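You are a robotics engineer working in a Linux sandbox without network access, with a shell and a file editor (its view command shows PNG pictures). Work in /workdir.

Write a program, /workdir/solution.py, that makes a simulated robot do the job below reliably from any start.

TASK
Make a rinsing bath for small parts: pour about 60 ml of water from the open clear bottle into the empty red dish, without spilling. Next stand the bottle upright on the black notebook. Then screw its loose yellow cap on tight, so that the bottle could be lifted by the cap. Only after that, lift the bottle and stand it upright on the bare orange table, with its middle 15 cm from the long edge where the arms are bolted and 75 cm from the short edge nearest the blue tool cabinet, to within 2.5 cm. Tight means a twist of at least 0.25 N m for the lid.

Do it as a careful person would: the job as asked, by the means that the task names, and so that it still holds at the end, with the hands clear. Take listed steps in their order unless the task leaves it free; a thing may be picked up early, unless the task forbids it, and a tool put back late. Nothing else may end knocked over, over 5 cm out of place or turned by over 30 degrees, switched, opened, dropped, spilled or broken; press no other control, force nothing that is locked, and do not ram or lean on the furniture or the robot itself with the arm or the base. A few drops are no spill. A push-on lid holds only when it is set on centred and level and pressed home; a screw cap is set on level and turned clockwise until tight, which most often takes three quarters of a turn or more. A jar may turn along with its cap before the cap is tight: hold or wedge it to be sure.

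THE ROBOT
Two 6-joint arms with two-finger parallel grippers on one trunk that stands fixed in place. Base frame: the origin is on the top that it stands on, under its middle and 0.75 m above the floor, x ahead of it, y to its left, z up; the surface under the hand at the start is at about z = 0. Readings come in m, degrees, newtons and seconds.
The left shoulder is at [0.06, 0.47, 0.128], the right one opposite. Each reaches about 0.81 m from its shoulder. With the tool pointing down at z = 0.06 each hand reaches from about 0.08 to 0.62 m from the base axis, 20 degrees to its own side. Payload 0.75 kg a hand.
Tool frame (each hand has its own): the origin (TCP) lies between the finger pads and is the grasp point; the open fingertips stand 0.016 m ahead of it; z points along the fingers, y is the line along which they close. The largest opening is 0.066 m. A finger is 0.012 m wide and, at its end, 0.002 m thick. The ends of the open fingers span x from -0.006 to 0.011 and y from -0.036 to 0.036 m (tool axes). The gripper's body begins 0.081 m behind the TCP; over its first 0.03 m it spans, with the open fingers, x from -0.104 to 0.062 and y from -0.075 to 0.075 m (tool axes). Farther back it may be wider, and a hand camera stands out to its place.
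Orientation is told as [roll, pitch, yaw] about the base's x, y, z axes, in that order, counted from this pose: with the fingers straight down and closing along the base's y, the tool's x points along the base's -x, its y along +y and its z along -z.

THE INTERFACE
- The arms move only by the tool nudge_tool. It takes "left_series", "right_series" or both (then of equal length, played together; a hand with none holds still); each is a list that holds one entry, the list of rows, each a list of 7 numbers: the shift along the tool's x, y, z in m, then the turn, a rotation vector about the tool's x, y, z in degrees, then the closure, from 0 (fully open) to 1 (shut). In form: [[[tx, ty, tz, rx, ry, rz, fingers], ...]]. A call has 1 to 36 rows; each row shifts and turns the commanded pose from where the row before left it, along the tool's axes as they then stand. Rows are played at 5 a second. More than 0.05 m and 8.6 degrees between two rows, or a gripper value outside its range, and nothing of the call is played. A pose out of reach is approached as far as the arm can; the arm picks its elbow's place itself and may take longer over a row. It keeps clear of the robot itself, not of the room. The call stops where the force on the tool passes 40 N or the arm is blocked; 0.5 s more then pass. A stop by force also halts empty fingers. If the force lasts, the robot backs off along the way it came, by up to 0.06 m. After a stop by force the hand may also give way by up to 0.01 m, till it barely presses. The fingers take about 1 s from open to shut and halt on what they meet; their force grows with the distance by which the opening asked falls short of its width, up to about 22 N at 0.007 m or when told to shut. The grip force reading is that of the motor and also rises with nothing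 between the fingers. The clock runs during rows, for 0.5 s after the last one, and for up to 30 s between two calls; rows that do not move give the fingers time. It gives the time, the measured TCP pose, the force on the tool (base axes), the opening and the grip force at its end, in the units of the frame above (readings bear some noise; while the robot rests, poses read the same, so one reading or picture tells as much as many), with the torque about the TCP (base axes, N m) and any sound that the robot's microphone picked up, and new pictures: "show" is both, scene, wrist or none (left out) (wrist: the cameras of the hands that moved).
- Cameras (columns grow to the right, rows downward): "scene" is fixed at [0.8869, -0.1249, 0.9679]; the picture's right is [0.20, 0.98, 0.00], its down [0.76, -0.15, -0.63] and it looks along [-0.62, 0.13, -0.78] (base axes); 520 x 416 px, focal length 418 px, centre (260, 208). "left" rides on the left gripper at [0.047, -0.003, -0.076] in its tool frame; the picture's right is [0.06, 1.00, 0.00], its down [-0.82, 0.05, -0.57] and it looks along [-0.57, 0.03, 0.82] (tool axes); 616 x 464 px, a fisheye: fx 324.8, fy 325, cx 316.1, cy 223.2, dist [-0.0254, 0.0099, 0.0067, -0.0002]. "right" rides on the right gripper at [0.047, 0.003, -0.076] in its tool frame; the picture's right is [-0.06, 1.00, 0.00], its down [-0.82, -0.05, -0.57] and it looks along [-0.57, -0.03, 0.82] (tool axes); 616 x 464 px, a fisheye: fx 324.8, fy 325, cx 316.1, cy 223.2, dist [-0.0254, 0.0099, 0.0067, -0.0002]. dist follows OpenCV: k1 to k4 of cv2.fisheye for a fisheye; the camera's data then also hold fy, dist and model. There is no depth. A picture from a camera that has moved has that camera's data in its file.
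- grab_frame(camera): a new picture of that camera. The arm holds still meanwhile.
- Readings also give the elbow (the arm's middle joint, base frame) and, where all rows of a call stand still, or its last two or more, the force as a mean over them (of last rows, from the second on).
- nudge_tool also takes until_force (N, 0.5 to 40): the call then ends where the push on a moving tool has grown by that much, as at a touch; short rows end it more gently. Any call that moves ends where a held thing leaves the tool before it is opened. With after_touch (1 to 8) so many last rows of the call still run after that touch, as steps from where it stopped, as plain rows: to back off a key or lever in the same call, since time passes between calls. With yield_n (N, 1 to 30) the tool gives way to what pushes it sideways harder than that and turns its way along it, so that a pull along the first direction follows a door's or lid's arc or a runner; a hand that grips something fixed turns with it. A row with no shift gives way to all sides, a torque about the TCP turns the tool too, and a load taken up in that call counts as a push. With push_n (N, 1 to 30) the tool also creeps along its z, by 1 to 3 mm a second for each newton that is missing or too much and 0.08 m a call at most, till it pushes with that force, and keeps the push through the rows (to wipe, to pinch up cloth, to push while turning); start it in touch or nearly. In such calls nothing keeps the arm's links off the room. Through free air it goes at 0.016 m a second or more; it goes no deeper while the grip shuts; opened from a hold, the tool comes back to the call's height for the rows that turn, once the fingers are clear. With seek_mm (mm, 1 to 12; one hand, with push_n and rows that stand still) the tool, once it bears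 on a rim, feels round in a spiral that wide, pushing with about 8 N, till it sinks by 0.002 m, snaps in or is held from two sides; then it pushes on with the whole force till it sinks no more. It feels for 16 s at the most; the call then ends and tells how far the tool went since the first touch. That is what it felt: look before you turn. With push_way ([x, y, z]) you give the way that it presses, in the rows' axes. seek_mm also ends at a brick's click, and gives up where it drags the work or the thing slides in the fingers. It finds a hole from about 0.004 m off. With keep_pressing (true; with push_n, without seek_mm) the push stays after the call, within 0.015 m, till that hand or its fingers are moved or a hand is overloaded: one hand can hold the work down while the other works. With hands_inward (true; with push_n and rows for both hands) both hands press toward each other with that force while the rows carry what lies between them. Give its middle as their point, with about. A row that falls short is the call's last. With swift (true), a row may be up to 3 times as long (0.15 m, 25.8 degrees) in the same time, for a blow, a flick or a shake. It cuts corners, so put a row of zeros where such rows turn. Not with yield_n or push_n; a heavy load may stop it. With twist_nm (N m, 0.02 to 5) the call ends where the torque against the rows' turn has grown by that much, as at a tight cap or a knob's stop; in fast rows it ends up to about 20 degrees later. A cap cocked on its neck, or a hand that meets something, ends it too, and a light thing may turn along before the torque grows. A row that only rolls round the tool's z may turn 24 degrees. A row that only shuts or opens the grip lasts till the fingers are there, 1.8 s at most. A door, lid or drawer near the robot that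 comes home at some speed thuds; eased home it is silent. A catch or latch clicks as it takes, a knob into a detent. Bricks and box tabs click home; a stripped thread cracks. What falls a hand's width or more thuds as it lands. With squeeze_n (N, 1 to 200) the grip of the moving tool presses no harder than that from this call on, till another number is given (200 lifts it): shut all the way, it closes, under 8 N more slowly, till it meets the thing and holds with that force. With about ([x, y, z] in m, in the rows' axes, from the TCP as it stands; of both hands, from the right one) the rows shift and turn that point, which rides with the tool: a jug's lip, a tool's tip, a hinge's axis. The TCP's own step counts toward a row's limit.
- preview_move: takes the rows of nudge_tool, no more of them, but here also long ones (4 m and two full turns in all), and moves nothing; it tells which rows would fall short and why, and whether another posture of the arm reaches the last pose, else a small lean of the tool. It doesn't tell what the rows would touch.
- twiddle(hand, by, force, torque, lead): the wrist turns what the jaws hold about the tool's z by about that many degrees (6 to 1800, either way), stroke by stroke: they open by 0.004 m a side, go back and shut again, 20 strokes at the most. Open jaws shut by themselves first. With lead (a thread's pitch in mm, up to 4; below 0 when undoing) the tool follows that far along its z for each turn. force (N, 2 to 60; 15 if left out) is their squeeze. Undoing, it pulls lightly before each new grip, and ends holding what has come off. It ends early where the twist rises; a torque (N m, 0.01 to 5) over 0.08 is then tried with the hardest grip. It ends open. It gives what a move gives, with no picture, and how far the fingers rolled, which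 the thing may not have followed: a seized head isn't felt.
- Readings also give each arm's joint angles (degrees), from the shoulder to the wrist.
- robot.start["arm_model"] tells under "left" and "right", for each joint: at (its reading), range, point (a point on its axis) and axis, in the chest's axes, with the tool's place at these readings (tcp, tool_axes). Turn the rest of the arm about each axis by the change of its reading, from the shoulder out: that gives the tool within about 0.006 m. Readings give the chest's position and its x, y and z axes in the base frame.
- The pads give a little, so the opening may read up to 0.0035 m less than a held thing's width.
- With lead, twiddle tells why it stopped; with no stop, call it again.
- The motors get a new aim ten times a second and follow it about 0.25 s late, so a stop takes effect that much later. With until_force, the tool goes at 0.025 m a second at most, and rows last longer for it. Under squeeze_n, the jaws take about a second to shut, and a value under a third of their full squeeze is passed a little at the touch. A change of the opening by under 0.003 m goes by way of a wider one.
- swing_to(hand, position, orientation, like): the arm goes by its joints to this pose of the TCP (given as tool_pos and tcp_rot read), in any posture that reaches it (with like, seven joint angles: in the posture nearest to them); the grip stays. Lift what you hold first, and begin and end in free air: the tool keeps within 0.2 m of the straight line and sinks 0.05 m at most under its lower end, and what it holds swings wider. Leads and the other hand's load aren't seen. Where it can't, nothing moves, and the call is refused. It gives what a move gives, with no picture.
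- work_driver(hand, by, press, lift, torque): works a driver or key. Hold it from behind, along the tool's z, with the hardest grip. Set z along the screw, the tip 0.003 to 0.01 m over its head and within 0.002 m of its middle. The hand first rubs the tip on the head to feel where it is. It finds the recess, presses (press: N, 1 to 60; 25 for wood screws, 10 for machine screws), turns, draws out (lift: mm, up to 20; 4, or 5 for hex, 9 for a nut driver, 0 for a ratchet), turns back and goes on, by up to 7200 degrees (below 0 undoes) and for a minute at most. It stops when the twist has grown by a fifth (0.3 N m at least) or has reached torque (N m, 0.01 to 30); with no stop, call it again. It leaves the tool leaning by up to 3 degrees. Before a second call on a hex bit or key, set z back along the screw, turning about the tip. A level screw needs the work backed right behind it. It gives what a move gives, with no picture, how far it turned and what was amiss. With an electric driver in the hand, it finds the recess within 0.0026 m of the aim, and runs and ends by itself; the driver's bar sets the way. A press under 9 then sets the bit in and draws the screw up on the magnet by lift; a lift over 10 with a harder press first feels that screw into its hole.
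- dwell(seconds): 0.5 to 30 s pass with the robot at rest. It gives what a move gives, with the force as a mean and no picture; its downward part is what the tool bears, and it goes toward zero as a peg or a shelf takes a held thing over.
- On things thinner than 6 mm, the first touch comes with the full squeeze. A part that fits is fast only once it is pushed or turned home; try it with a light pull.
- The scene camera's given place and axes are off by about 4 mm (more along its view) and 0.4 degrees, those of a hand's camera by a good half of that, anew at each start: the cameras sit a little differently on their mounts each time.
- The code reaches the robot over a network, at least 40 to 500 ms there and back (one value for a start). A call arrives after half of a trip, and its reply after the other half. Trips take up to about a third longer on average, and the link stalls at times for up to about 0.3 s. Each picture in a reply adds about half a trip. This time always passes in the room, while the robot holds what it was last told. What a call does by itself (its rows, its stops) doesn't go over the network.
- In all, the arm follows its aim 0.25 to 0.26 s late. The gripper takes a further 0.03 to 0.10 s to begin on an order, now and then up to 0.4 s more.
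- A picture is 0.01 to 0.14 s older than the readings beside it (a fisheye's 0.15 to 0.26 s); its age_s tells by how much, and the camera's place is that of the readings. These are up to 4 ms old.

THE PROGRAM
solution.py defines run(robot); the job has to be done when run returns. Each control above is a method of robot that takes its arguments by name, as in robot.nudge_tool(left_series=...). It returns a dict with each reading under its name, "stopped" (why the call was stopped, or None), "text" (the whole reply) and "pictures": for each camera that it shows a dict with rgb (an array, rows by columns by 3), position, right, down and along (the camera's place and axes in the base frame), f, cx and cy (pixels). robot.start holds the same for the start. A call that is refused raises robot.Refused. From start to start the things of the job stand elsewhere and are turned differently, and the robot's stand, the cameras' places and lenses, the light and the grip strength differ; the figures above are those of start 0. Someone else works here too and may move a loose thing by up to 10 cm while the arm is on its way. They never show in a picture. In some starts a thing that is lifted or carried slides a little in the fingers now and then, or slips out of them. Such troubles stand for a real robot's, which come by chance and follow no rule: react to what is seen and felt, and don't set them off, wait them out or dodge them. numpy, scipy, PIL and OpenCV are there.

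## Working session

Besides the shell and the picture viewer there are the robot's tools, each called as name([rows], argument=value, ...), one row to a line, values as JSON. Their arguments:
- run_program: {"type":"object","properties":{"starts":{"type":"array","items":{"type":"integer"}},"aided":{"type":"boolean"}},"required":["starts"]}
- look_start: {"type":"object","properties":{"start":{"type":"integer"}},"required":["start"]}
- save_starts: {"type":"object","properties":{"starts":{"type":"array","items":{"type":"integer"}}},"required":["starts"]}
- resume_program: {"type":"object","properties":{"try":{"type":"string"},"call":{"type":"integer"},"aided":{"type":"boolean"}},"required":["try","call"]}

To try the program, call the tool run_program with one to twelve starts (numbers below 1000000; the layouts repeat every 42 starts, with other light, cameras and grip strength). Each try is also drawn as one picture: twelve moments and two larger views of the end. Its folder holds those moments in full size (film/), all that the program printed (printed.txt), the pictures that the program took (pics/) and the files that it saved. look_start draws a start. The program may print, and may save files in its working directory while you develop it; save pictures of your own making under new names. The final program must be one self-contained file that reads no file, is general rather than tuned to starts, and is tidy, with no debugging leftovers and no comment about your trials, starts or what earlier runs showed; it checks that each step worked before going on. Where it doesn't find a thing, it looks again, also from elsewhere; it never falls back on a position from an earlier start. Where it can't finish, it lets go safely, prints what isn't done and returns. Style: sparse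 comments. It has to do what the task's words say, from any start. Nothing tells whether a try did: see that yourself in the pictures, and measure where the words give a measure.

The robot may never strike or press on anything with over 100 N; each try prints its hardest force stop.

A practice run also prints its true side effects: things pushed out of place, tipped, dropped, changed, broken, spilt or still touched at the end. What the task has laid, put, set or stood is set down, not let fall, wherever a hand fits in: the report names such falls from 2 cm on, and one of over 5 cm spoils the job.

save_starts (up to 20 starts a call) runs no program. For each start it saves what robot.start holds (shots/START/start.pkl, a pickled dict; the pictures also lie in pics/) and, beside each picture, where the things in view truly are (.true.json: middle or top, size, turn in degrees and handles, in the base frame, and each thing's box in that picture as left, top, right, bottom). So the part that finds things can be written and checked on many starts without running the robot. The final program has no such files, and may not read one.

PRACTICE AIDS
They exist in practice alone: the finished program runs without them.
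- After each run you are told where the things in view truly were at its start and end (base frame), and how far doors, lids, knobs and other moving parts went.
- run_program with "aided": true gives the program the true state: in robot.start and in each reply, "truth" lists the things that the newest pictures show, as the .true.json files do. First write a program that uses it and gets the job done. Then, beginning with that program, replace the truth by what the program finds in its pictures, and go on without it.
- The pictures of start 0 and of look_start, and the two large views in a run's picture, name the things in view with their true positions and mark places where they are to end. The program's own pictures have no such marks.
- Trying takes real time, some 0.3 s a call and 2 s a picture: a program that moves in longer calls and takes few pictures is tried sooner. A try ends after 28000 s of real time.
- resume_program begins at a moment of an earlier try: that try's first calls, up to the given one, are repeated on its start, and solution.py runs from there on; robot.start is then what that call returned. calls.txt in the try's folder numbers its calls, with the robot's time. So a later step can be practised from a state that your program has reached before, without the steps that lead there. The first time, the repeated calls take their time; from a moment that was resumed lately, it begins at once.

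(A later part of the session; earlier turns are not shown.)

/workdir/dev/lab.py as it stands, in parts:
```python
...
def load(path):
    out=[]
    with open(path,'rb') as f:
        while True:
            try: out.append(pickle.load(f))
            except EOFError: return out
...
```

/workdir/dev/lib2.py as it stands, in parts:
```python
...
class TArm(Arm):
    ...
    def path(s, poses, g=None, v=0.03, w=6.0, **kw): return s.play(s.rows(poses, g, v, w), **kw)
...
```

run_program(starts=[301,302,303,304,305,306,307,308,309,310,311,312], aided=false)

```text
start 301: the program ran to its end; ended at 652 s after 359 calls; force stops 0; side effects: none; picture: runs/050_start301/film.png
truly, at the start (base frame, m): water bottle middle [0.083, -0.105, 0.107], turned 88.0 degrees; red parts dish middle [0.261, -0.427, 0.023], turned -56.0 degrees; notebook middle [0.46, -0.406, 0.013], turned -50.0 degrees; table front strip top [0.04, 0.15, 0.0], turned -90.0 degrees; front port wheel middle [0.455, 0.376, 0.144], turned to -0.0 degrees (shut 0.0, open 360.0); rear port wheel middle [0.404, -0.09, 0.178], turned to -0.0 degrees (shut 0.0, open 360.0); mouse cord middle [0.387, 0.45, 0.006]; lid middle [0.08, -0.3, 0.007], turned -90.0 degrees; mouse scroll wheel middle [0.365, 0.244, 0.025], turned to 0.0 degrees (shut 0.0, open 360.0); small cutting mat middle [0.49, -0.276, 0.005], turned -89.0 degrees; green wire spool middle [0.572, 0.375, 0.056], turned -90.0 degrees; pendant reverse key middle [0.306, 0.741, 0.033], slid to -0.0 (shut 0.0, open 0.002); computer mouse middle [0.357, 0.213, 0.019], turned -106.0 degrees; pendant power knob middle [0.258, 0.764, 0.037], turned to 0.0 degrees (shut 0.0, open 90.0); pendant spin key middle [0.302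, 0.77, 0.033], slid to -0.0 (shut 0.0, open 0.002); radio pendant middle [0.327, 0.774, 0.015], turned -82.0 degrees
truly, at the end (base frame, m): water bottle middle [0.053, -0.254, 0.107], turned -2.0 degrees; red parts dish middle [0.261, -0.427, 0.023], turned -56.0 degrees; notebook middle [0.461, -0.406, 0.013], turned -51.0 degrees; table front strip top [0.04, 0.15, 0.0], turned -90.0 degrees; lid middle [0.053, -0.254, 0.21], turned 81.0 degrees; front port wheel middle [0.455, 0.376, 0.144], turned to -0.0 degrees (shut 0.0, open 360.0); rear port wheel middle [0.404, -0.09, 0.178], turned to -0.0 degrees (shut 0.0, open 360.0); mouse cord middle [0.387, 0.45, 0.006]; small cutting mat middle [0.49, -0.276, 0.005], turned -89.0 degrees; green wire spool middle [0.572, 0.375, 0.056], turned -90.0 degrees; computer mouse middle [0.357, 0.213, 0.019], turned -106.0 degrees
truly, parts that move: front port wheel turns from 0 (shut) to 360 (open) degrees: -0 at the start, -0 to -0 on the way, -0 at the end; rear port wheel turns from 0 (shut) to 360 (open) degrees: -0 at the start, -0 to -0 on the way, -0 at the end; mouse scroll wheel turns from 0 (shut) to 360 (open) degrees: 0 at the start, 0 to 0 on the way, 0 at the end; pendant reverse key slides from 0 (shut) to 2 (open) mm: -0 at the start, -0 to -0 on the way, -0 at the end; pendant power knob turns from 0 (shut) to 90 (open) degrees: 0 at the start, 0 to 0 on the way, 0 at the end; pendant spin key slides from 0 (shut) to 2 (open) mm: -0 at the start, -0 to -0 on the way, -0 at the end; pendant forward key slides from 0 (shut) to 2 (open) mm: -0 at the start, -0 to -0 on the way, -0 at the end; drill chuck turns from 0 (shut) to 360 (open) degrees: -0 at the start, -0 to -0 on the way, -0 at the end

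start 302: the program ran to its end; ended at 648 s after 365 calls; force stops 0; side effects: none; picture: runs/050_start302/film.png
truly, at the start (base frame, m): water bottle middle [0.109, -0.211, 0.107], turned 18.0 degrees; red parts dish middle [0.23, -0.357, 0.023], turned -90.0 degrees; notebook middle [0.399, -0.236, 0.013], turned -62.0 degrees; table front strip top [0.04, 0.15, 0.0], turned -90.0 degrees; front port wheel middle [0.455, 0.376, 0.144], turned to -0.0 degrees (shut 0.0, open 360.0); rear port wheel middle [0.404, -0.09, 0.178], turned to -0.0 degrees (shut 0.0, open 360.0); mouse cord middle [0.387, 0.45, 0.006]; lid middle [0.08, -0.3, 0.007], turned -90.0 degrees; small cutting mat middle [0.49, -0.276, 0.005], turned -89.0 degrees; mouse scroll wheel middle [0.365, 0.244, 0.025], turned to 0.0 degrees (shut 0.0, open 360.0); green wire spool middle [0.572, 0.375, 0.056], turned -90.0 degrees; pendant reverse key middle [0.306, 0.741, 0.033], slid to -0.0 (shut 0.0, open 0.002); computer mouse middle [0.357, 0.213, 0.019], turned -106.0 degrees; pendant power knob middle [0.258, 0.764, 0.037], turned to 0.0 degrees (shut 0.0, open 90.0); pendant spin key middle [0.302, 0.77, 0.033], slid to -0.0 (shut 0.0, open 0.002); radio pendant middle [0.327, 0.774, 0.015], turned -82.0 degrees
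truly, at the end (base frame, m): water bottle middle [0.05, -0.256, 0.107], turned -51.0 degrees; red parts dish middle [0.23, -0.357, 0.023], turned -90.0 degrees; notebook middle [0.399, -0.236, 0.013], turned -62.0 degrees; table front strip top [0.04, 0.15, 0.0], turned -90.0 degrees; lid middle [0.05, -0.256, 0.21], turned 100.0 degrees; front port wheel middle [0.455, 0.376, 0.144], turned to -0.0 degrees (shut 0.0, open 360.0); rear port wheel middle [0.404, -0.09, 0.178], turned to -0.0 degrees (shut 0.0, open 360.0); mouse cord middle [0.387, 0.45, 0.006]; small cutting mat middle [0.49, -0.276, 0.005], turned -89.0 degrees; green wire spool middle [0.572, 0.375, 0.056], turned -90.0 degrees; computer mouse middle [0.357, 0.213, 0.019], turned -106.0 degrees; radio pendant middle [0.327, 0.774, 0.015], turned -82.0 degrees; pendant forward key middle [0.298, 0.8, 0.033], slid to -0.0 (shut 0.0, open 0.002); deck screw middle [0.61, -0.012, 0.347], turned -90.0 degrees
truly, parts that move: front port wheel turns from 0 (shut) to 360 (open) degrees: -0 at the start, -0 to -0 on the way, -0 at the end; rear port wheel turns from 0 (shut) to 360 (open) degrees: -0 at the start, -0 to -0 on the way, -0 at the end; mouse scroll wheel turns from 0 (shut) to 360 (open) degrees: 0 at the start, 0 to 0 on the way, 0 at the end; pendant reverse key slides from 0 (shut) to 2 (open) mm: -0 at the start, -0 to -0 on the way, -0 at the end; pendant power knob turns from 0 (shut) to 90 (open) degrees: 0 at the start, 0 to 0 on the way, 0 at the end; pendant spin key slides from 0 (shut) to 2 (open) mm: -0 at the start, -0 to -0 on the way, -0 at the end; pendant forward key slides from 0 (shut) to 2 (open) mm: -0 at the start, -0 to -0 on the way, -0 at the end; red stop button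 slides from 0 (shut) to 6 (open) mm: 0 at the start, 0 to 0 on the way, 0 at the end

start 303: the program ran to its end; ended at 475 s after 307 calls; force stops 0; side effects: none; picture: runs/050_start303/film.png
truly, at the start (base frame, m): water bottle middle [0.128, -0.079, 0.107], turned 120.0 degrees; red parts dish middle [0.23, -0.358, 0.023], turned -90.0 degrees; notebook middle [0.424, -0.33, 0.013], turned -43.0 degrees; table front strip top [0.04, 0.15, 0.0], turned -90.0 degrees; front port wheel middle [0.455, 0.376, 0.144], turned to -0.0 degrees (shut 0.0, open 360.0); mouse cord middle [0.387, 0.45, 0.006]; pliers middle [0.289, -0.678, 0.008], turned -10.0 degrees; mouse scroll wheel middle [0.365, 0.244, 0.025], turned to 0.0 degrees (shut 0.0, open 360.0); pendant reverse key middle [0.306, 0.741, 0.033], slid to -0.0 (shut 0.0, open 0.002); computer mouse middle [0.357, 0.213, 0.019], turned -106.0 degrees; marker pen middle [0.27, -0.755, 0.009], turned -6.0 degrees; pendant power knob middle [0.259, 0.764, 0.037], turned to 0.0 degrees (shut 0.0, open 90.0); small cutting mat middle [0.49, -0.276, 0.005], turned -89.0 degrees; pendant spin key middle [0.302, 0.77, 0.033], slid to -0.0 (shut 0.0, open 0.002); battery pack middle [0.47, -0.77, 0.024], turned -80.0 degrees; radio pendant middle [0.327, 0.774, 0.015], turned -82.0 degrees
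truly, at the end (base frame, m): water bottle middle [0.054, -0.253, 0.107], turned 40.0 degrees; red parts dish middle [0.23, -0.358, 0.023], turned -90.0 degrees; notebook middle [0.425, -0.33, 0.013], turned -44.0 degrees; table front strip top [0.04, 0.15, 0.0], turned -90.0 degrees; front port wheel middle [0.455, 0.376, 0.144], turned to -0.0 degrees (shut 0.0, open 360.0); mouse cord middle [0.387, 0.45, 0.006]; pliers middle [0.289, -0.678, 0.008], turned -10.0 degrees; mouse scroll wheel middle [0.365, 0.244, 0.025], turned to 0.0 degrees (shut 0.0, open 360.0); lid middle [0.054, -0.253, 0.21], turned 89.0 degrees; computer mouse middle [0.357, 0.213, 0.019], turned -106.0 degrees; small cutting mat middle [0.49, -0.276, 0.005], turned -89.0 degrees; marker pen middle [0.27, -0.755, 0.009], turned -6.0 degrees; rear port wheel middle [0.404, -0.09, 0.178], turned to -0.0 degrees (shut 0.0, open 360.0); radio pendant middle [0.327, 0.774, 0.015], turned -82.0 degrees; battery pack middle [0.47, -0.77, 0.024], turned -80.0 degrees; short cross screwdriver middle [0.696, -0.527, 0.017], turned -3.0 degrees
truly, parts that move: front port wheel turns from 0 (shut) to 360 (open) degrees: -0 at the start, -0 to -0 on the way, -0 at the end; mouse scroll wheel turns from 0 (shut) to 360 (open) degrees: 0 at the start, 0 to 0 on the way, 0 at the end; pendant reverse key slides from 0 (shut) to 2 (open) mm: -0 at the start, -0 to -0 on the way, -0 at the end; pendant power knob turns from 0 (shut) to 90 (open) degrees: 0 at the start, 0 to 0 on the way, 0 at the end; pendant spin key slides from 0 (shut) to 2 (open) mm: -0 at the start, -0 to -0 on the way, -0 at the end; rear port wheel turns from 0 (shut) to 360 (open) degrees: -0 at the start, -0 to -0 on the way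, -0 at the end; pendant forward key slides from 0 (shut) to 2 (open) mm: -0 at the start, -0 to -0 on the way, -0 at the end; red stop button slides from 0 (shut) to 6 (open) mm: 0 at the start, 0 to 0 on the way, 0 at the end

start 304: the program ran to its end; ended at 503 s after 318 calls; force stops 0; side effects: none; picture: runs/050_start304/film.png
truly, at the start (base frame, m): water bottle middle [0.138, -0.098, 0.107], turned 14.0 degrees; red parts dish middle [0.23, -0.358, 0.023], turned -90.0 degrees; notebook middle [0.407, -0.276, 0.013], turned 133.0 degrees; table front strip top [0.04, 0.15, 0.0], turned -90.0 degrees; front port wheel middle [0.455, 0.376, 0.144], turned to -0.0 degrees (shut 0.0, open 360.0); mouse cord middle [0.387, 0.45, 0.006]; rear port wheel middle [0.404, -0.09, 0.178], turned to -0.0 degrees (shut 0.0, open 360.0); mouse scroll wheel middle [0.365, 0.244, 0.025], turned to 0.0 degrees (shut 0.0, open 360.0); lid middle [0.08, -0.3, 0.007], turned -90.0 degrees; small cutting mat middle [0.49, -0.276, 0.005], turned -89.0 degrees; pendant reverse key middle [0.306, 0.741, 0.033], slid to -0.0 (shut 0.0, open 0.002); computer mouse middle [0.357, 0.213, 0.019], turned -106.0 degrees; pendant power knob middle [0.259, 0.764, 0.037], turned to 0.0 degrees (shut 0.0, open 90.0); pendant spin key middle [0.302, 0.77, 0.033], slid to -0.0 (shut 0.0, open 0.002); radio pendant middle [0.327, 0.774, 0.015], turned -82.0 degrees; pendant forward key middle [0.298, 0.8, 0.033], slid to -0.0 (shut 0.0, open 0.002)
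truly, at the end (base frame, m): water bottle middle [0.054, -0.252, 0.107], turned -54.0 degrees; red parts dish middle [0.23, -0.357, 0.023], turned -90.0 degrees; notebook middle [0.408, -0.276, 0.013], turned 132.0 degrees; table front strip top [0.04, 0.15, 0.0], turned -90.0 degrees; front port wheel middle [0.455, 0.376, 0.144], turned to -0.0 degrees (shut 0.0, open 360.0); lid middle [0.054, -0.252, 0.21], turned 98.0 degrees; rear port wheel middle [0.404, -0.09, 0.178], turned to -0.0 degrees (shut 0.0, open 360.0); mouse cord middle [0.387, 0.45, 0.006]; small cutting mat middle [0.49, -0.276, 0.005], turned -89.0 degrees; pendant reverse key middle [0.306, 0.741, 0.033], slid to -0.0 (shut 0.0, open 0.002); computer mouse middle [0.357, 0.213, 0.019], turned -106.0 degrees; radio pendant middle [0.327, 0.774, 0.015], turned -82.0 degrees; pliers middle [0.289, -0.678, 0.008], turned -10.0 degrees
truly, parts that move: front port wheel turns from 0 (shut) to 360 (open) degrees: -0 at the start, -0 to -0 on the way, -0 at the end; rear port wheel turns from 0 (shut) to 360 (open) degrees: -0 at the start, -0 to -0 on the way, -0 at the end; mouse scroll wheel turns from 0 (shut) to 360 (open) degrees: 0 at the start, 0 to 0 on the way, 0 at the end; pendant reverse key slides from 0 (shut) to 2 (open) mm: -0 at the start, -0 to -0 on the way, -0 at the end; pendant power knob turns from 0 (shut) to 90 (open) degrees: 0 at the start, 0 to 0 on the way, 0 at the end; pendant spin key slides from 0 (shut) to 2 (open) mm: -0 at the start, -0 to -0 on the way, -0 at the end; pendant forward key slides from 0 (shut) to 2 (open) mm: -0 at the start, -0 to -0 on the way, -0 at the end; battery isolator knob turns from 0 (shut) to 90 (open) degrees: 90 at the start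, 90 to 90 on the way, 90 at the end

start 305: the program ran to its end; ended at 508 s after 327 calls; force stops 0; side effects: none; picture: runs/050_start305/film.png
truly, at the start (base frame, m): water bottle middle [0.128, -0.075, 0.107], turned -3.0 degrees; red parts dish middle [0.23, -0.358, 0.023], turned -90.0 degrees; notebook middle [0.433, -0.254, 0.013], turned 60.0 degrees; table front strip top [0.04, 0.15, 0.0], turned -90.0 degrees; front port wheel middle [0.455, 0.376, 0.144], turned to -0.0 degrees (shut 0.0, open 360.0); mouse cord middle [0.387, 0.45, 0.006]; rear port wheel middle [0.404, -0.09, 0.178], turned to -0.0 degrees (shut 0.0, open 360.0); mouse scroll wheel middle [0.365, 0.244, 0.025], turned to 0.0 degrees (shut 0.0, open 360.0); green wire spool middle [0.572, 0.375, 0.056], turned -90.0 degrees; small cutting mat middle [0.49, -0.276, 0.005], turned -89.0 degrees; pendant reverse key middle [0.306, 0.741, 0.033], slid to -0.0 (shut 0.0, open 0.002); computer mouse middle [0.357, 0.213, 0.019], turned -106.0 degrees; lid middle [0.08, -0.3, 0.007], turned -90.0 degrees; pendant power knob middle [0.259, 0.764, 0.037], turned to 0.0 degrees (shut 0.0, open 90.0); pendant spin key middle [0.302, 0.77, 0.033], slid to -0.0 (shut 0.0, open 0.002); pliers middle [0.289, -0.678, 0.008], turned -10.0 degrees
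truly, at the end (base frame, m): water bottle middle [0.051, -0.26, 0.107], turned -78.0 degrees; red parts dish middle [0.23, -0.357, 0.023], turned -90.0 degrees; notebook middle [0.434, -0.253, 0.013], turned 59.0 degrees; table front strip top [0.04, 0.15, 0.0], turned -90.0 degrees; front port wheel middle [0.455, 0.376, 0.144], turned to -0.0 degrees (shut 0.0, open 360.0); lid middle [0.051, -0.26, 0.21], turned 96.0 degrees; mouse cord middle [0.387, 0.45, 0.006]; rear port wheel middle [0.404, -0.09, 0.178], turned to -0.0 degrees (shut 0.0, open 360.0); green wire spool middle [0.572, 0.375, 0.056], turned -90.0 degrees; small cutting mat middle [0.49, -0.276, 0.005], turned -89.0 degrees; pendant reverse key middle [0.306, 0.741, 0.033], slid to -0.0 (shut 0.0, open 0.002); computer mouse middle [0.357, 0.213, 0.019], turned -106.0 degrees; pendant power knob middle [0.259, 0.764, 0.037], turned to 0.0 degrees (shut 0.0, open 90.0); pliers middle [0.289, -0.678, 0.008], turned -10.0 degrees; pendant spin key middle [0.302, 0.77, 0.033], slid to -0.0 (shut 0.0, open 0.002); radio pendant middle [0.327, 0.774, 0.015], turned -82.0 degrees
truly, parts that move: front port wheel turns from 0 (shut) to 360 (open) degrees: -0 at the start, -0 to -0 on the way, -0 at the end; rear port wheel turns from 0 (shut) to 360 (open) degrees: -0 at the start, -0 to -0 on the way, -0 at the end; mouse scroll wheel turns from 0 (shut) to 360 (open) degrees: 0 at the start, 0 to 0 on the way, 0 at the end; pendant reverse key slides from 0 (shut) to 2 (open) mm: -0 at the start, -0 to -0 on the way, -0 at the end; pendant power knob turns from 0 (shut) to 90 (open) degrees: 0 at the start, 0 to 0 on the way, 0 at the end; pendant spin key slides from 0 (shut) to 2 (open) mm: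 -0 at the start, -0 to -0 on the way, -0 at the end; red stop button slides from 0 (shut) to 6 (open) mm: 0 at the start, 0 to 0 on the way, 0 at the end; battery isolator knob turns from 0 (shut) to 90 (open) degrees: 90 at the start, 90 to 90 on the way, 90 at the end

start 306: the program ran to its end; ended at 462 s after 322 calls; force stops 0; side effects: none; picture: runs/050_start306/film.png
truly, at the start (base frame, m): water bottle middle [0.118, -0.082, 0.107], turned -144.0 degrees; red parts dish middle [0.298, -0.404, 0.023], turned -91.0 degrees; notebook middle [0.471, -0.307, 0.013], turned -108.0 degrees; table front strip top [0.04, 0.15, 0.0], turned -90.0 degrees; front port wheel middle [0.455, 0.376, 0.144], turned to -0.0 degrees (shut 0.0, open 360.0); mouse cord middle [0.387, 0.45, 0.006]; pliers middle [0.29, -0.678, 0.008], turned -10.0 degrees; mouse scroll wheel middle [0.365, 0.244, 0.025], turned to 0.0 degrees (shut 0.0, open 360.0); pendant reverse key middle [0.306, 0.741, 0.033], slid to -0.0 (shut 0.0, open 0.002); small cutting mat middle [0.49, -0.276, 0.005], turned -89.0 degrees; computer mouse middle [0.357, 0.213, 0.019], turned -106.0 degrees; pendant power knob middle [0.258, 0.764, 0.037], turned to 0.0 degrees (shut 0.0, open 90.0); rear port wheel middle [0.404, -0.09, 0.178], turned to -0.0 degrees (shut 0.0, open 360.0); pendant spin key middle [0.302, 0.77, 0.033], slid to -0.0 (shut 0.0, open 0.002); marker pen middle [0.27, -0.755, 0.009], turned -6.0 degrees; battery pack middle [0.47, -0.77, 0.024], turned -80.0 degrees
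truly, at the end (base frame, m): water bottle middle [0.058, -0.259, 0.107], turned 120.0 degrees; red parts dish middle [0.298, -0.404, 0.023], turned -91.0 degrees; notebook middle [0.472, -0.307, 0.013], turned -109.0 degrees; table front strip top [0.04, 0.15, 0.0], turned -90.0 degrees; front port wheel middle [0.455, 0.376, 0.144], turned to -0.0 degrees (shut 0.0, open 360.0); mouse cord middle [0.387, 0.45, 0.006]; pliers middle [0.29, -0.678, 0.008], turned -10.0 degrees; lid middle [0.058, -0.259, 0.21], turned 81.0 degrees; small cutting mat middle [0.49, -0.276, 0.005], turned -89.0 degrees; computer mouse middle [0.357, 0.213, 0.019], turned -106.0 degrees; rear port wheel middle [0.404, -0.09, 0.178], turned to -0.0 degrees (shut 0.0, open 360.0); marker pen middle [0.27, -0.755, 0.009], turned -6.0 degrees; short cross screwdriver middle [0.696, -0.527, 0.017], turned -3.0 degrees; battery pack middle [0.47, -0.77, 0.024], turned -80.0 degrees; medium flat screwdriver middle [0.71, -0.557, 0.017], turned -2.0 degrees
truly, parts that move: front port wheel turns from 0 (shut) to 360 (open) degrees: -0 at the start, -0 to -0 on the way, -0 at the end; mouse scroll wheel turns from 0 (shut) to 360 (open) degrees: 0 at the start, 0 to 0 on the way, 0 at the end; pendant reverse key slides from 0 (shut) to 2 (open) mm: -0 at the start, -0 to -0 on the way, -0 at the end; pendant power knob turns from 0 (shut) to 90 (open) degrees: 0 at the start, 0 to 0 on the way, 0 at the end; rear port wheel turns from 0 (shut) to 360 (open) degrees: -0 at the start, -0 to -0 on the way, -0 at the end; pendant spin key slides from 0 (shut) to 2 (open) mm: -0 at the start, -0 to -0 on the way, -0 at the end; pendant forward key slides from 0 (shut) to 2 (open) mm: -0 at the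 start, -0 to -0 on the way, -0 at the end; battery isolator knob turns from 0 (shut) to 90 (open) degrees: 90 at the start, 90 to 90 on the way, 90 at the end

start 307: the program ran to its end; ended at 536 s after 308 calls; force stops 0; side effects: none; picture: runs/050_start307/film.png
truly, at the start (base frame, m): water bottle middle [0.01, -0.17, 0.107], turned 26.0 degrees; red parts dish middle [0.264, -0.432, 0.023], turned 69.0 degrees; notebook middle [0.45, -0.377, 0.013], turned -131.0 degrees; table front strip top [0.04, 0.15, 0.0], turned -90.0 degrees; front port wheel middle [0.455, 0.376, 0.144], turned to -0.0 degrees (shut 0.0, open 360.0); mouse cord middle [0.387, 0.45, 0.006]; rear port wheel middle [0.404, -0.09, 0.178], turned to -0.0 degrees (shut 0.0, open 360.0); small cutting mat middle [0.49, -0.276, 0.005], turned -89.0 degrees; mouse scroll wheel middle [0.365, 0.244, 0.025], turned to 0.0 degrees (shut 0.0, open 360.0); pendant reverse key middle [0.306, 0.741, 0.033], slid to -0.0 (shut 0.0, open 0.002); computer mouse middle [0.357, 0.213, 0.019], turned -106.0 degrees; lid middle [0.08, -0.3, 0.007], turned -90.0 degrees; pendant power knob middle [0.259, 0.764, 0.037], turned to 0.0 degrees (shut 0.0, open 90.0); pendant spin key middle [0.302, 0.77, 0.033], slid to -0.0 (shut 0.0, open 0.002); pliers middle [0.289, -0.678, 0.008], turned -10.0 degrees; radio pendant middle [0.327, 0.774, 0.015], turned -82.0 degrees
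truly, at the end (base frame, m): water bottle middle [0.061, -0.265, 0.107], turned -67.0 degrees; red parts dish middle [0.264, -0.432, 0.023], turned 69.0 degrees; notebook middle [0.451, -0.377, 0.013], turned -131.0 degrees; table front strip top [0.04, 0.15, 0.0], turned -90.0 degrees; front port wheel middle [0.455, 0.376, 0.144], turned to -0.0 degrees (shut 0.0, open 360.0); lid middle [0.061, -0.265, 0.21], turned 90.0 degrees; mouse cord middle [0.387, 0.45, 0.006]; rear port wheel middle [0.404, -0.09, 0.178], turned to -0.0 degrees (shut 0.0, open 360.0); small cutting mat middle [0.49, -0.276, 0.005], turned -89.0 degrees; mouse scroll wheel middle [0.365, 0.244, 0.025], turned to 0.0 degrees (shut 0.0, open 360.0); computer mouse middle [0.357, 0.213, 0.019], turned -106.0 degrees; pliers middle [0.289, -0.678, 0.008], turned -10.0 degrees; large cutting mat middle [0.625, -0.259, 0.002], turned -89.0 degrees
truly, parts that move: front port wheel turns from 0 (shut) to 360 (open) degrees: -0 at the start, -0 to -0 on the way, -0 at the end; rear port wheel turns from 0 (shut) to 360 (open) degrees: -0 at the start, -0 to -0 on the way, -0 at the end; mouse scroll wheel turns from 0 (shut) to 360 (open) degrees: 0 at the start, 0 to 0 on the way, 0 at the end; pendant reverse key slides from 0 (shut) to 2 (open) mm: -0 at the start, -0 to -0 on the way, -0 at the end; pendant power knob turns from 0 (shut) to 90 (open) degrees: 0 at the start, 0 to 0 on the way, 0 at the end; pendant spin key slides from 0 (shut) to 2 (open) mm: -0 at the start, -0 to -0 on the way, -0 at the end; pendant forward key slides from 0 (shut) to 2 (open) mm: -0 at the start, -0 to -0 on the way, -0 at the end; drill chuck turns from 0 (shut) to 360 (open) degrees: -0 at the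 start, -0 to -0 on the way, -0 at the end

start 308: the program ran to its end; ended at 508 s after 350 calls; force stops 0; side effects: none; picture: runs/050_start308/film.png
truly, at the start (base frame, m): water bottle middle [0.016, -0.162, 0.107], turned -5.0 degrees; red parts dish middle [0.18, -0.308, 0.023], turned -90.0 degrees; notebook middle [0.354, -0.34, 0.013], turned 43.0 degrees; table front strip top [-0.01, 0.2, 0.0], turned -90.0 degrees; front port wheel middle [0.405, 0.426, 0.144], turned to -0.0 degrees (shut 0.0, open 360.0); mouse cord middle [0.337, 0.5, 0.006]; mouse scroll wheel middle [0.316, 0.294, 0.025], turned to 0.0 degrees (shut 0.0, open 360.0); computer mouse middle [0.307, 0.263, 0.019], turned -106.0 degrees; rear port wheel middle [0.354, -0.04, 0.178], turned to -0.0 degrees (shut 0.0, open 360.0); lid middle [0.03, -0.25, 0.007], turned -90.0 degrees; pendant reverse key middle [0.256, 0.791, 0.033], slid to -0.0 (shut 0.0, open 0.002); spool half middle [0.481, 0.235, 0.015], turned -90.0 degrees; small cutting mat middle [0.44, -0.226, 0.005], turned -89.0 degrees
truly, at the end (base frame, m): water bottle middle [0.002, -0.196, 0.107], turned -82.0 degrees; red parts dish middle [0.18, -0.307, 0.023], turned -90.0 degrees; notebook middle [0.354, -0.339, 0.013], turned 43.0 degrees; table front strip top [-0.01, 0.2, 0.0], turned -90.0 degrees; front port wheel middle [0.405, 0.426, 0.144], turned to -0.0 degrees (shut 0.0, open 360.0); lid middle [0.002, -0.196, 0.21], turned 96.0 degrees; mouse cord middle [0.337, 0.5, 0.006]; computer mouse middle [0.307, 0.263, 0.019], turned -106.0 degrees; rear port wheel middle [0.354, -0.04, 0.178], turned to -0.0 degrees (shut 0.0, open 360.0); spool half middle [0.481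, 0.235, 0.015], turned -90.0 degrees; small cutting mat middle [0.44, -0.226, 0.005], turned -89.0 degrees
truly, parts that move: front port wheel turns from 0 (shut) to 360 (open) degrees: -0 at the start, -0 to -0 on the way, -0 at the end; mouse scroll wheel turns from 0 (shut) to 360 (open) degrees: 0 at the start, 0 to 0 on the way, 0 at the end; rear port wheel turns from 0 (shut) to 360 (open) degrees: -0 at the start, -0 to -0 on the way, -0 at the end; pendant reverse key slides from 0 (shut) to 2 (open) mm: -0 at the start, -0 to -0 on the way, -0 at the end

start 309: the program ran to its end; ended at 560 s after 319 calls; force stops 0; side effects: none; picture: runs/050_start309/film.png
truly, at the start (base frame, m): water bottle middle [0.056, -0.183, 0.107], turned -171.0 degrees; red parts dish middle [0.23, -0.358, 0.023], turned -90.0 degrees; notebook middle [0.434, -0.368, 0.013], turned 43.0 degrees; table front strip top [0.04, 0.15, 0.0], turned -90.0 degrees; front port wheel middle [0.455, 0.376, 0.144], turned to -0.0 degrees (shut 0.0, open 360.0); rear port wheel middle [0.404, -0.09, 0.178], turned to -0.0 degrees (shut 0.0, open 360.0); mouse cord middle [0.387, 0.45, 0.006]; small cutting mat middle [0.49, -0.276, 0.005], turned -89.0 degrees; mouse scroll wheel middle [0.365, 0.244, 0.025], turned to 0.0 degrees (shut 0.0, open 360.0); lid middle [0.08, -0.3, 0.007], turned -90.0 degrees; pendant reverse key middle [0.306, 0.741, 0.033], slid to -0.0 (shut 0.0, open 0.002); computer mouse middle [0.357, 0.213, 0.019], turned -106.0 degrees; pendant power knob middle [0.259, 0.764, 0.037], turned to 0.0 degrees (shut 0.0, open 90.0); pendant spin key middle [0.302, 0.77, 0.033], slid to -0.0 (shut 0.0, open 0.002); radio pendant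 middle [0.327, 0.774, 0.015], turned -82.0 degrees; pendant forward key middle [0.298, 0.8, 0.033], slid to -0.0 (shut 0.0, open 0.002)
truly, at the end (base frame, m): water bottle middle [0.05, -0.255, 0.107], turned 122.0 degrees; red parts dish middle [0.23, -0.357, 0.023], turned -90.0 degrees; notebook middle [0.435, -0.368, 0.013], turned 42.0 degrees; table front strip top [0.04, 0.15, 0.0], turned -90.0 degrees; front port wheel middle [0.455, 0.376, 0.144], turned to -0.0 degrees (shut 0.0, open 360.0); lid middle [0.05, -0.255, 0.21], turned 97.0 degrees; rear port wheel middle [0.404, -0.09, 0.178], turned to -0.0 degrees (shut 0.0, open 360.0); mouse cord middle [0.387, 0.45, 0.006]; small cutting mat middle [0.49, -0.276, 0.005], turned -89.0 degrees; mouse scroll wheel middle [0.365, 0.244, 0.025], turned to 0.0 degrees (shut 0.0, open 360.0); computer mouse middle [0.357, 0.213, 0.019], turned -106.0 degrees
truly, parts that move: front port wheel turns from 0 (shut) to 360 (open) degrees: -0 at the start, -0 to -0 on the way, -0 at the end; rear port wheel turns from 0 (shut) to 360 (open) degrees: -0 at the start, -0 to -0 on the way, -0 at the end; mouse scroll wheel turns from 0 (shut) to 360 (open) degrees: 0 at the start, 0 to 0 on the way, 0 at the end; pendant reverse key slides from 0 (shut) to 2 (open) mm: -0 at the start, -0 to -0 on the way, -0 at the end; pendant power knob turns from 0 (shut) to 90 (open) degrees: 0 at the start, 0 to 0 on the way, 0 at the end; pendant spin key slides from 0 (shut) to 2 (open) mm: -0 at the start, -0 to -0 on the way, -0 at the end; pendant forward key slides from 0 (shut) to 2 (open) mm: -0 at the start, -0 to -0 on the way, -0 at the end; red stop button slides from 0 (shut) to 6 (open) mm: 0 at the start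, 0 to 0 on the way, 0 at the end

start 310: the program ran to its end; ended at 482 s after 338 calls; force stops 0; side effects: none; picture: runs/050_start310/film.png
truly, at the start (base frame, m): water bottle middle [0.112, -0.069, 0.107], turned 135.0 degrees; red parts dish middle [0.23, -0.357, 0.023], turned -90.0 degrees; notebook middle [0.483, -0.304, 0.013], turned 147.0 degrees; table front strip top [0.04, 0.15, 0.0], turned -90.0 degrees; front port wheel middle [0.455, 0.376, 0.144], turned to -0.0 degrees (shut 0.0, open 360.0); rear port wheel middle [0.404, -0.09, 0.178], turned to -0.0 degrees (shut 0.0, open 360.0); mouse cord middle [0.387, 0.45, 0.006]; small cutting mat middle [0.49, -0.276, 0.005], turned -89.0 degrees; mouse scroll wheel middle [0.365, 0.244, 0.025], turned to 0.0 degrees (shut 0.0, open 360.0); lid middle [0.08, -0.3, 0.007], turned -90.0 degrees; pendant reverse key middle [0.306, 0.741, 0.033], slid to -0.0 (shut 0.0, open 0.002); computer mouse middle [0.357, 0.213, 0.019], turned -106.0 degrees; pendant power knob middle [0.258, 0.764, 0.037], turned to 0.0 degrees (shut 0.0, open 90.0); pendant spin key middle [0.302, 0.77, 0.033], slid to -0.0 (shut 0.0, open 0.002); radio pendant middle [0.327, 0.774, 0.015], turned -82.0 degrees; pendant forward key middle [0.298, 0.8, 0.033], slid to -0.0 (shut 0.0, open 0.002)
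truly, at the end (base frame, m): water bottle middle [0.047, -0.256, 0.107], turned 70.0 degrees; red parts dish middle [0.23, -0.357, 0.023], turned -90.0 degrees; notebook middle [0.483, -0.303, 0.013], turned 147.0 degrees; table front strip top [0.04, 0.15, 0.0], turned -90.0 degrees; front port wheel middle [0.455, 0.376, 0.144], turned to -0.0 degrees (shut 0.0, open 360.0); rear port wheel middle [0.404, -0.09, 0.178], turned to -0.0 degrees (shut 0.0, open 360.0); lid middle [0.047, -0.256, 0.21], turned 100.0 degrees; mouse cord middle [0.387, 0.45, 0.006]; small cutting mat middle [0.49, -0.276, 0.005], turned -89.0 degrees; mouse scroll wheel middle [0.365, 0.244, 0.025], turned to 0.0 degrees (shut 0.0, open 360.0); computer mouse middle [0.357, 0.213, 0.019], turned -106.0 degrees; large cutting mat middle [0.625, -0.259, 0.002], turned -89.0 degrees
truly, parts that move: front port wheel turns from 0 (shut) to 360 (open) degrees: -0 at the start, -0 to -0 on the way, -0 at the end; rear port wheel turns from 0 (shut) to 360 (open) degrees: -0 at the start, -0 to -0 on the way, -0 at the end; mouse scroll wheel turns from 0 (shut) to 360 (open) degrees: 0 at the start, 0 to 0 on the way, 0 at the end; pendant reverse key slides from 0 (shut) to 2 (open) mm: -0 at the start, -0 to -0 on the way, -0 at the end; pendant power knob turns from 0 (shut) to 90 (open) degrees: 0 at the start, 0 to 0 on the way, 0 at the end; pendant spin key slides from 0 (shut) to 2 (open) mm: -0 at the start, -0 to -0 on the way, -0 at the end; pendant forward key slides from 0 (shut) to 2 (open) mm: -0 at the start, -0 to -0 on the way, -0 at the end; drill chuck turns from 0 (shut) to 360 (open) degrees: -0 at the start, -0 to -0 on the way, -0 at the end

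start 311: the program ran to its end; ended at 604 s after 354 calls; force stops 0; side effects: none; picture: runs/050_start311/film.png
truly, at the start (base frame, m): water bottle middle [0.137, -0.12, 0.107], turned -21.0 degrees; red parts dish middle [0.23, -0.358, 0.023], turned -90.0 degrees; notebook middle [0.447, -0.344, 0.013], turned -97.0 degrees; table front strip top [0.04, 0.15, 0.0], turned -90.0 degrees; front port wheel middle [0.455, 0.376, 0.144], turned to -0.0 degrees (shut 0.0, open 360.0); rear port wheel middle [0.404, -0.09, 0.178], turned to -0.0 degrees (shut 0.0, open 360.0); mouse cord middle [0.387, 0.45, 0.006]; small cutting mat middle [0.49, -0.276, 0.005], turned -89.0 degrees; mouse scroll wheel middle [0.365, 0.244, 0.025], turned to 0.0 degrees (shut 0.0, open 360.0); lid middle [0.08, -0.3, 0.007], turned -90.0 degrees; pendant reverse key middle [0.306, 0.741, 0.033], slid to -0.0 (shut 0.0, open 0.002); computer mouse middle [0.357, 0.213, 0.019], turned -106.0 degrees; pendant power knob middle [0.259, 0.764, 0.037], turned to 0.0 degrees (shut 0.0, open 90.0); pendant spin key middle [0.302, 0.77, 0.033], slid to -0.0 (shut 0.0, open 0.002); radio pendant middle [0.327, 0.774, 0.015], turned -82.0 degrees; deck screw middle [0.609, -0.012, 0.347], turned -90.0 degrees
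truly, at the end (base frame, m): water bottle middle [0.052, -0.251, 0.107], turned -124.0 degrees; red parts dish middle [0.231, -0.357, 0.023], turned -90.0 degrees; notebook middle [0.449, -0.343, 0.013], turned -98.0 degrees; table front strip top [0.04, 0.15, 0.0], turned -90.0 degrees; front port wheel middle [0.455, 0.376, 0.144], turned to -0.0 degrees (shut 0.0, open 360.0); lid middle [0.052, -0.251, 0.21], turned 66.0 degrees; rear port wheel middle [0.404, -0.09, 0.178], turned to -0.0 degrees (shut 0.0, open 360.0); mouse cord middle [0.387, 0.45, 0.006]; small cutting mat middle [0.49, -0.276, 0.005], turned -89.0 degrees; computer mouse middle [0.357, 0.213, 0.019], turned -106.0 degrees; deck screw middle [0.61, -0.012, 0.347], turned -90.0 degrees
truly, parts that move: front port wheel turns from 0 (shut) to 360 (open) degrees: -0 at the start, -0 to -0 on the way, -0 at the end; rear port wheel turns from 0 (shut) to 360 (open) degrees: -0 at the start, -0 to -0 on the way, -0 at the end; mouse scroll wheel turns from 0 (shut) to 360 (open) degrees: 0 at the start, 0 to 0 on the way, 0 at the end; pendant reverse key slides from 0 (shut) to 2 (open) mm: -0 at the start, -0 to -0 on the way, -0 at the end; pendant power knob turns from 0 (shut) to 90 (open) degrees: 0 at the start, 0 to 0 on the way, 0 at the end; pendant spin key slides from 0 (shut) to 2 (open) mm: -0 at the start, -0 to -0 on the way, -0 at the end; pendant forward key slides from 0 (shut) to 2 (open) mm: -0 at the start, -0 to -0 on the way, -0 at the end; drill chuck turns from 0 (shut) to 360 (open) degrees: -0 at the start, -0 to -0 on the way, -0 at the end

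start 312: the program ran to its end; ended at 569 s after 345 calls; force stops 0; side effects: none; picture: runs/050_start312/film.png
truly, at the start (base frame, m): water bottle middle [0.048, -0.128, 0.107], turned -82.0 degrees; red parts dish middle [0.18, -0.308, 0.023], turned -90.0 degrees; notebook middle [0.38, -0.338, 0.013], turned 59.0 degrees; table front strip top [-0.01, 0.2, 0.0], turned -90.0 degrees; front port wheel middle [0.405, 0.426, 0.144], turned to -0.0 degrees (shut 0.0, open 360.0); mouse cord middle [0.337, 0.5, 0.006]; rear port wheel middle [0.354, -0.04, 0.178], turned to -0.0 degrees (shut 0.0, open 360.0); mouse scroll wheel middle [0.316, 0.294, 0.025], turned to 0.0 degrees (shut 0.0, open 360.0); small cutting mat middle [0.44, -0.226, 0.005], turned -89.0 degrees; computer mouse middle [0.307, 0.263, 0.019], turned -106.0 degrees; short cross screwdriver middle [0.646, -0.477, 0.017], turned -3.0 degrees; large cutting mat middle [0.575, -0.209, 0.002], turned -89.0 degrees; pliers middle [0.239, -0.628, 0.008], turned -10.0 degrees; medium flat screwdriver middle [0.659, -0.507, 0.017], turned -3.0 degrees; spool half middle [0.481, 0.235, 0.015], turned -90.0 degrees; pendant reverse key middle [0.256, 0.791, 0.033], slid to -0.0 (shut 0.0, open 0.002)
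truly, at the end (base frame, m): water bottle middle [0.005, -0.201, 0.107], turned -167.0 degrees; red parts dish middle [0.18, -0.307, 0.023], turned -90.0 degrees; notebook middle [0.38, -0.338, 0.013], turned 59.0 degrees; table front strip top [-0.01, 0.2, 0.0], turned -90.0 degrees; front port wheel middle [0.405, 0.426, 0.144], turned to -0.0 degrees (shut 0.0, open 360.0); mouse cord middle [0.337, 0.5, 0.006]; rear port wheel middle [0.354, -0.04, 0.178], turned to -0.0 degrees (shut 0.0, open 360.0); small cutting mat middle [0.44, -0.226, 0.005], turned -89.0 degrees; mouse scroll wheel middle [0.316, 0.294, 0.025], turned to 0.0 degrees (shut 0.0, open 360.0); computer mouse middle [0.307, 0.263, 0.019], turned -106.0 degrees; lid middle [0.005, -0.201, 0.21], turned 88.0 degrees; large cutting mat middle [0.575, -0.209, 0.002], turned -89.0 degrees; short cross screwdriver middle [0.646, -0.477, 0.017], turned -3.0 degrees; medium flat screwdriver middle [0.659, -0.507, 0.017], turned -3.0 degrees; pliers middle [0.239, -0.628, 0.008], turned -10.0 degrees; spool half middle [0.481, 0.235, 0.015], turned -90.0 degrees
truly, parts that move: front port wheel turns from 0 (shut) to 360 (open) degrees: -0 at the start, -0 to -0 on the way, -0 at the end; rear port wheel turns from 0 (shut) to 360 (open) degrees: -0 at the start, -0 to -0 on the way, -0 at the end; mouse scroll wheel turns from 0 (shut) to 360 (open) degrees: 0 at the start, 0 to 0 on the way, 0 at the end; pendant reverse key slides from 0 (shut) to 2 (open) mm: -0 at the start, -0 to -0 on the way, -0 at the end
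```

```bash
cd /workdir; cat dev/vol.py; echo ---; wc -c runs/050_*/printed.txt | tail -13; python dev/vol.py runs/050_*; head -5 runs/050_start301/calls.txt; ls runs/050_start301 runs/050_start301/film
```

```text
import sys,json,glob,os,re; sys.path.insert(0,'dev')
from lab import *
from PIL import Image
def loadpic(f):
    j=json.load(open(f[:-4]+'.json')); j['rgb']=np.array(Image.open(f).convert('RGB')); return j
ims=[];lb=[]
for d in sys.argv[1:]:
    out=[];last=None
    for f in sorted(glob.glob(d+'/pics/*_left.png'))[1:]:
        pic=loadpic(f); v=rawview(pic)
        if v.c[2]>0.3: continue
        near=v.c+v.R[:,2]*0.27; 
        # where the middle ray a little above the axis meets the dish's height
        best=None
        red=blur(np.float32(v.red()>0.15),12); r,c=np.unravel_index(np.argmax(red),red.shape)
        xy=(np.array([c,r])-v.middle)/v.f; t=norm(xy); ray=v.R@np.r_[np.sin(t)*xy/t,np.cos(t)]
        near=v.c+ray*(DISH_TOP-0.01-v.c[2])/ray[2]; near[2]=DISH_TOP
        rim=find_dish(v,near,0.06,0.03)
        if rim is None: out.append(None); continue
        out.append(round(water_in(v,rim))); last=(pic,v,rim)
    print(os.path.basename(d),out)
    pic,v,rim=last; u=v.project(rim[:3]).astype(int)
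    ims.append(cv2.resize(zoom(pic['rgb'],u[0]-100,u[1]-70,u[0]+100,u[1]+83,2),(320,245))); lb.append(f'{os.path.basename(d)[9:]}: {out[-1]} ml')
tile(ims,4,labels=lb)
---
0 runs/050_start301/printed.txt
0 runs/050_start302/printed.txt
0 runs/050_start303/printed.txt
0 runs/050_start304/printed.txt
0 runs/050_start305/printed.txt
0 runs/050_start306/printed.txt
0 runs/050_start307/printed.txt
0 runs/050_start308/printed.txt
0 runs/050_start309/printed.txt
0 runs/050_start310/printed.txt
0 runs/050_start311/printed.txt
0 runs/050_start312/printed.txt
0 total
050_start301 [0, 0, 0, 0, 0, 25, 52, 58]
050_start302 [0, 0, 0, 0, 0, 0, 0, 28, 51, 58]
050_start303 [0, 0, 0, 0, 22, 53, 58]
050_start304 [0, 0, 0, 0, 17, 41, 54, 57]
050_start305 [0, 0, 0, 0, 0, 30, 53, 59]
050_start306 [0, 0, 0, 0, 17, 36, 58]
050_start307 [0, 0, 0, 0, 19, 36, 58]
050_start308 [0, 0, 0, 0, 0, 0, 18, 43, 52, 58]
050_start309 [0, 0, 0, 0, 0, 24, 56, 57]
050_start310 [0, 0, 0, 0, 16, 42, 55, 55, 57]
050_start311 [0, 0, 0, 0, 16, 43, 49, 55, 60]
050_start312 [0, 0, 0, 0, 0, 21, 53, 62]
1 5.8 s nudge_tool
2 8.2 s dwell
3 8.7 s grab_frame
4 14.1 s nudge_tool
5 16.5 s dwell
runs/050_start301:
calls.txt
film
film.png
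pics
printed.txt
solution.py

runs/050_start301/film:
00_0s.png
01_27s.png
02_53s.png
03_93s.png
04_122s.png
05_155s.png
06_194s.png
07_248s.png
08_311s.png
09_426s.png
10_530s.png
11_652s.png
```

View /workdir/runs/050_start307/film.png

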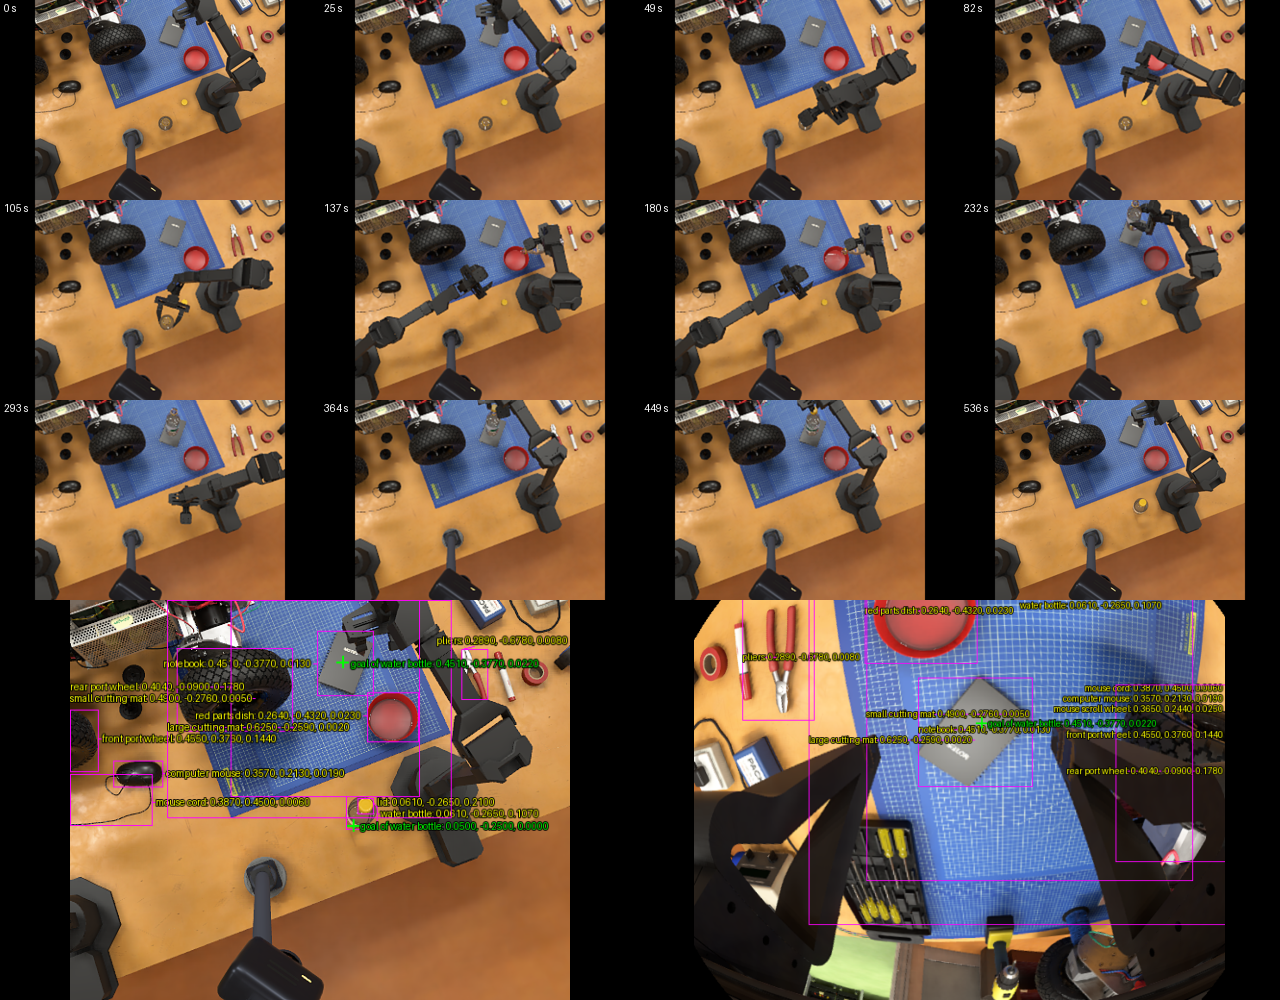

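```bash
cd /workdir; cmp solution.py dev/final_v2.py && cmp solution.py runs/050_start301/solution.py && echo "solution.py is the file that ran in 050"; python dev/vol.py runs/050_* >/dev/null; python - <<'E'
import glob,json,os,numpy as np
# low right-hand pictures at the bottle's side tell how often it was approached and gripped
for d in sorted(glob.glob('/workdir/runs/050_*')):
    n=0;prev=False
    for f in sorted(glob.glob(d+'/pics/*_right.json'))[1:]:
        j=json.load(open(f)); p=j['position']; a=j['along']
        side=0.185<p[2]<0.245 and abs(a[2])<0.9 and False
    print(os.path.basename(d),len(glob.glob(d+'/pics/*_right.png')),'right pics',sum(1 for _ in open(d+'/calls.txt')),'calls')
E
```

```text
solution.py is the file that ran in 050
050_start301 59 right pics 359 calls
050_start302 62 right pics 365 calls
050_start303 57 right pics 307 calls
050_start304 58 right pics 318 calls
050_start305 59 right pics 327 calls
050_start306 58 right pics 322 calls
050_start307 57 right pics 308 calls
050_start308 61 right pics 350 calls
050_start309 58 right pics 319 calls
050_start310 60 right pics 338 calls
050_start311 61 right pics 354 calls
050_start312 58 right pics 345 calls
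```

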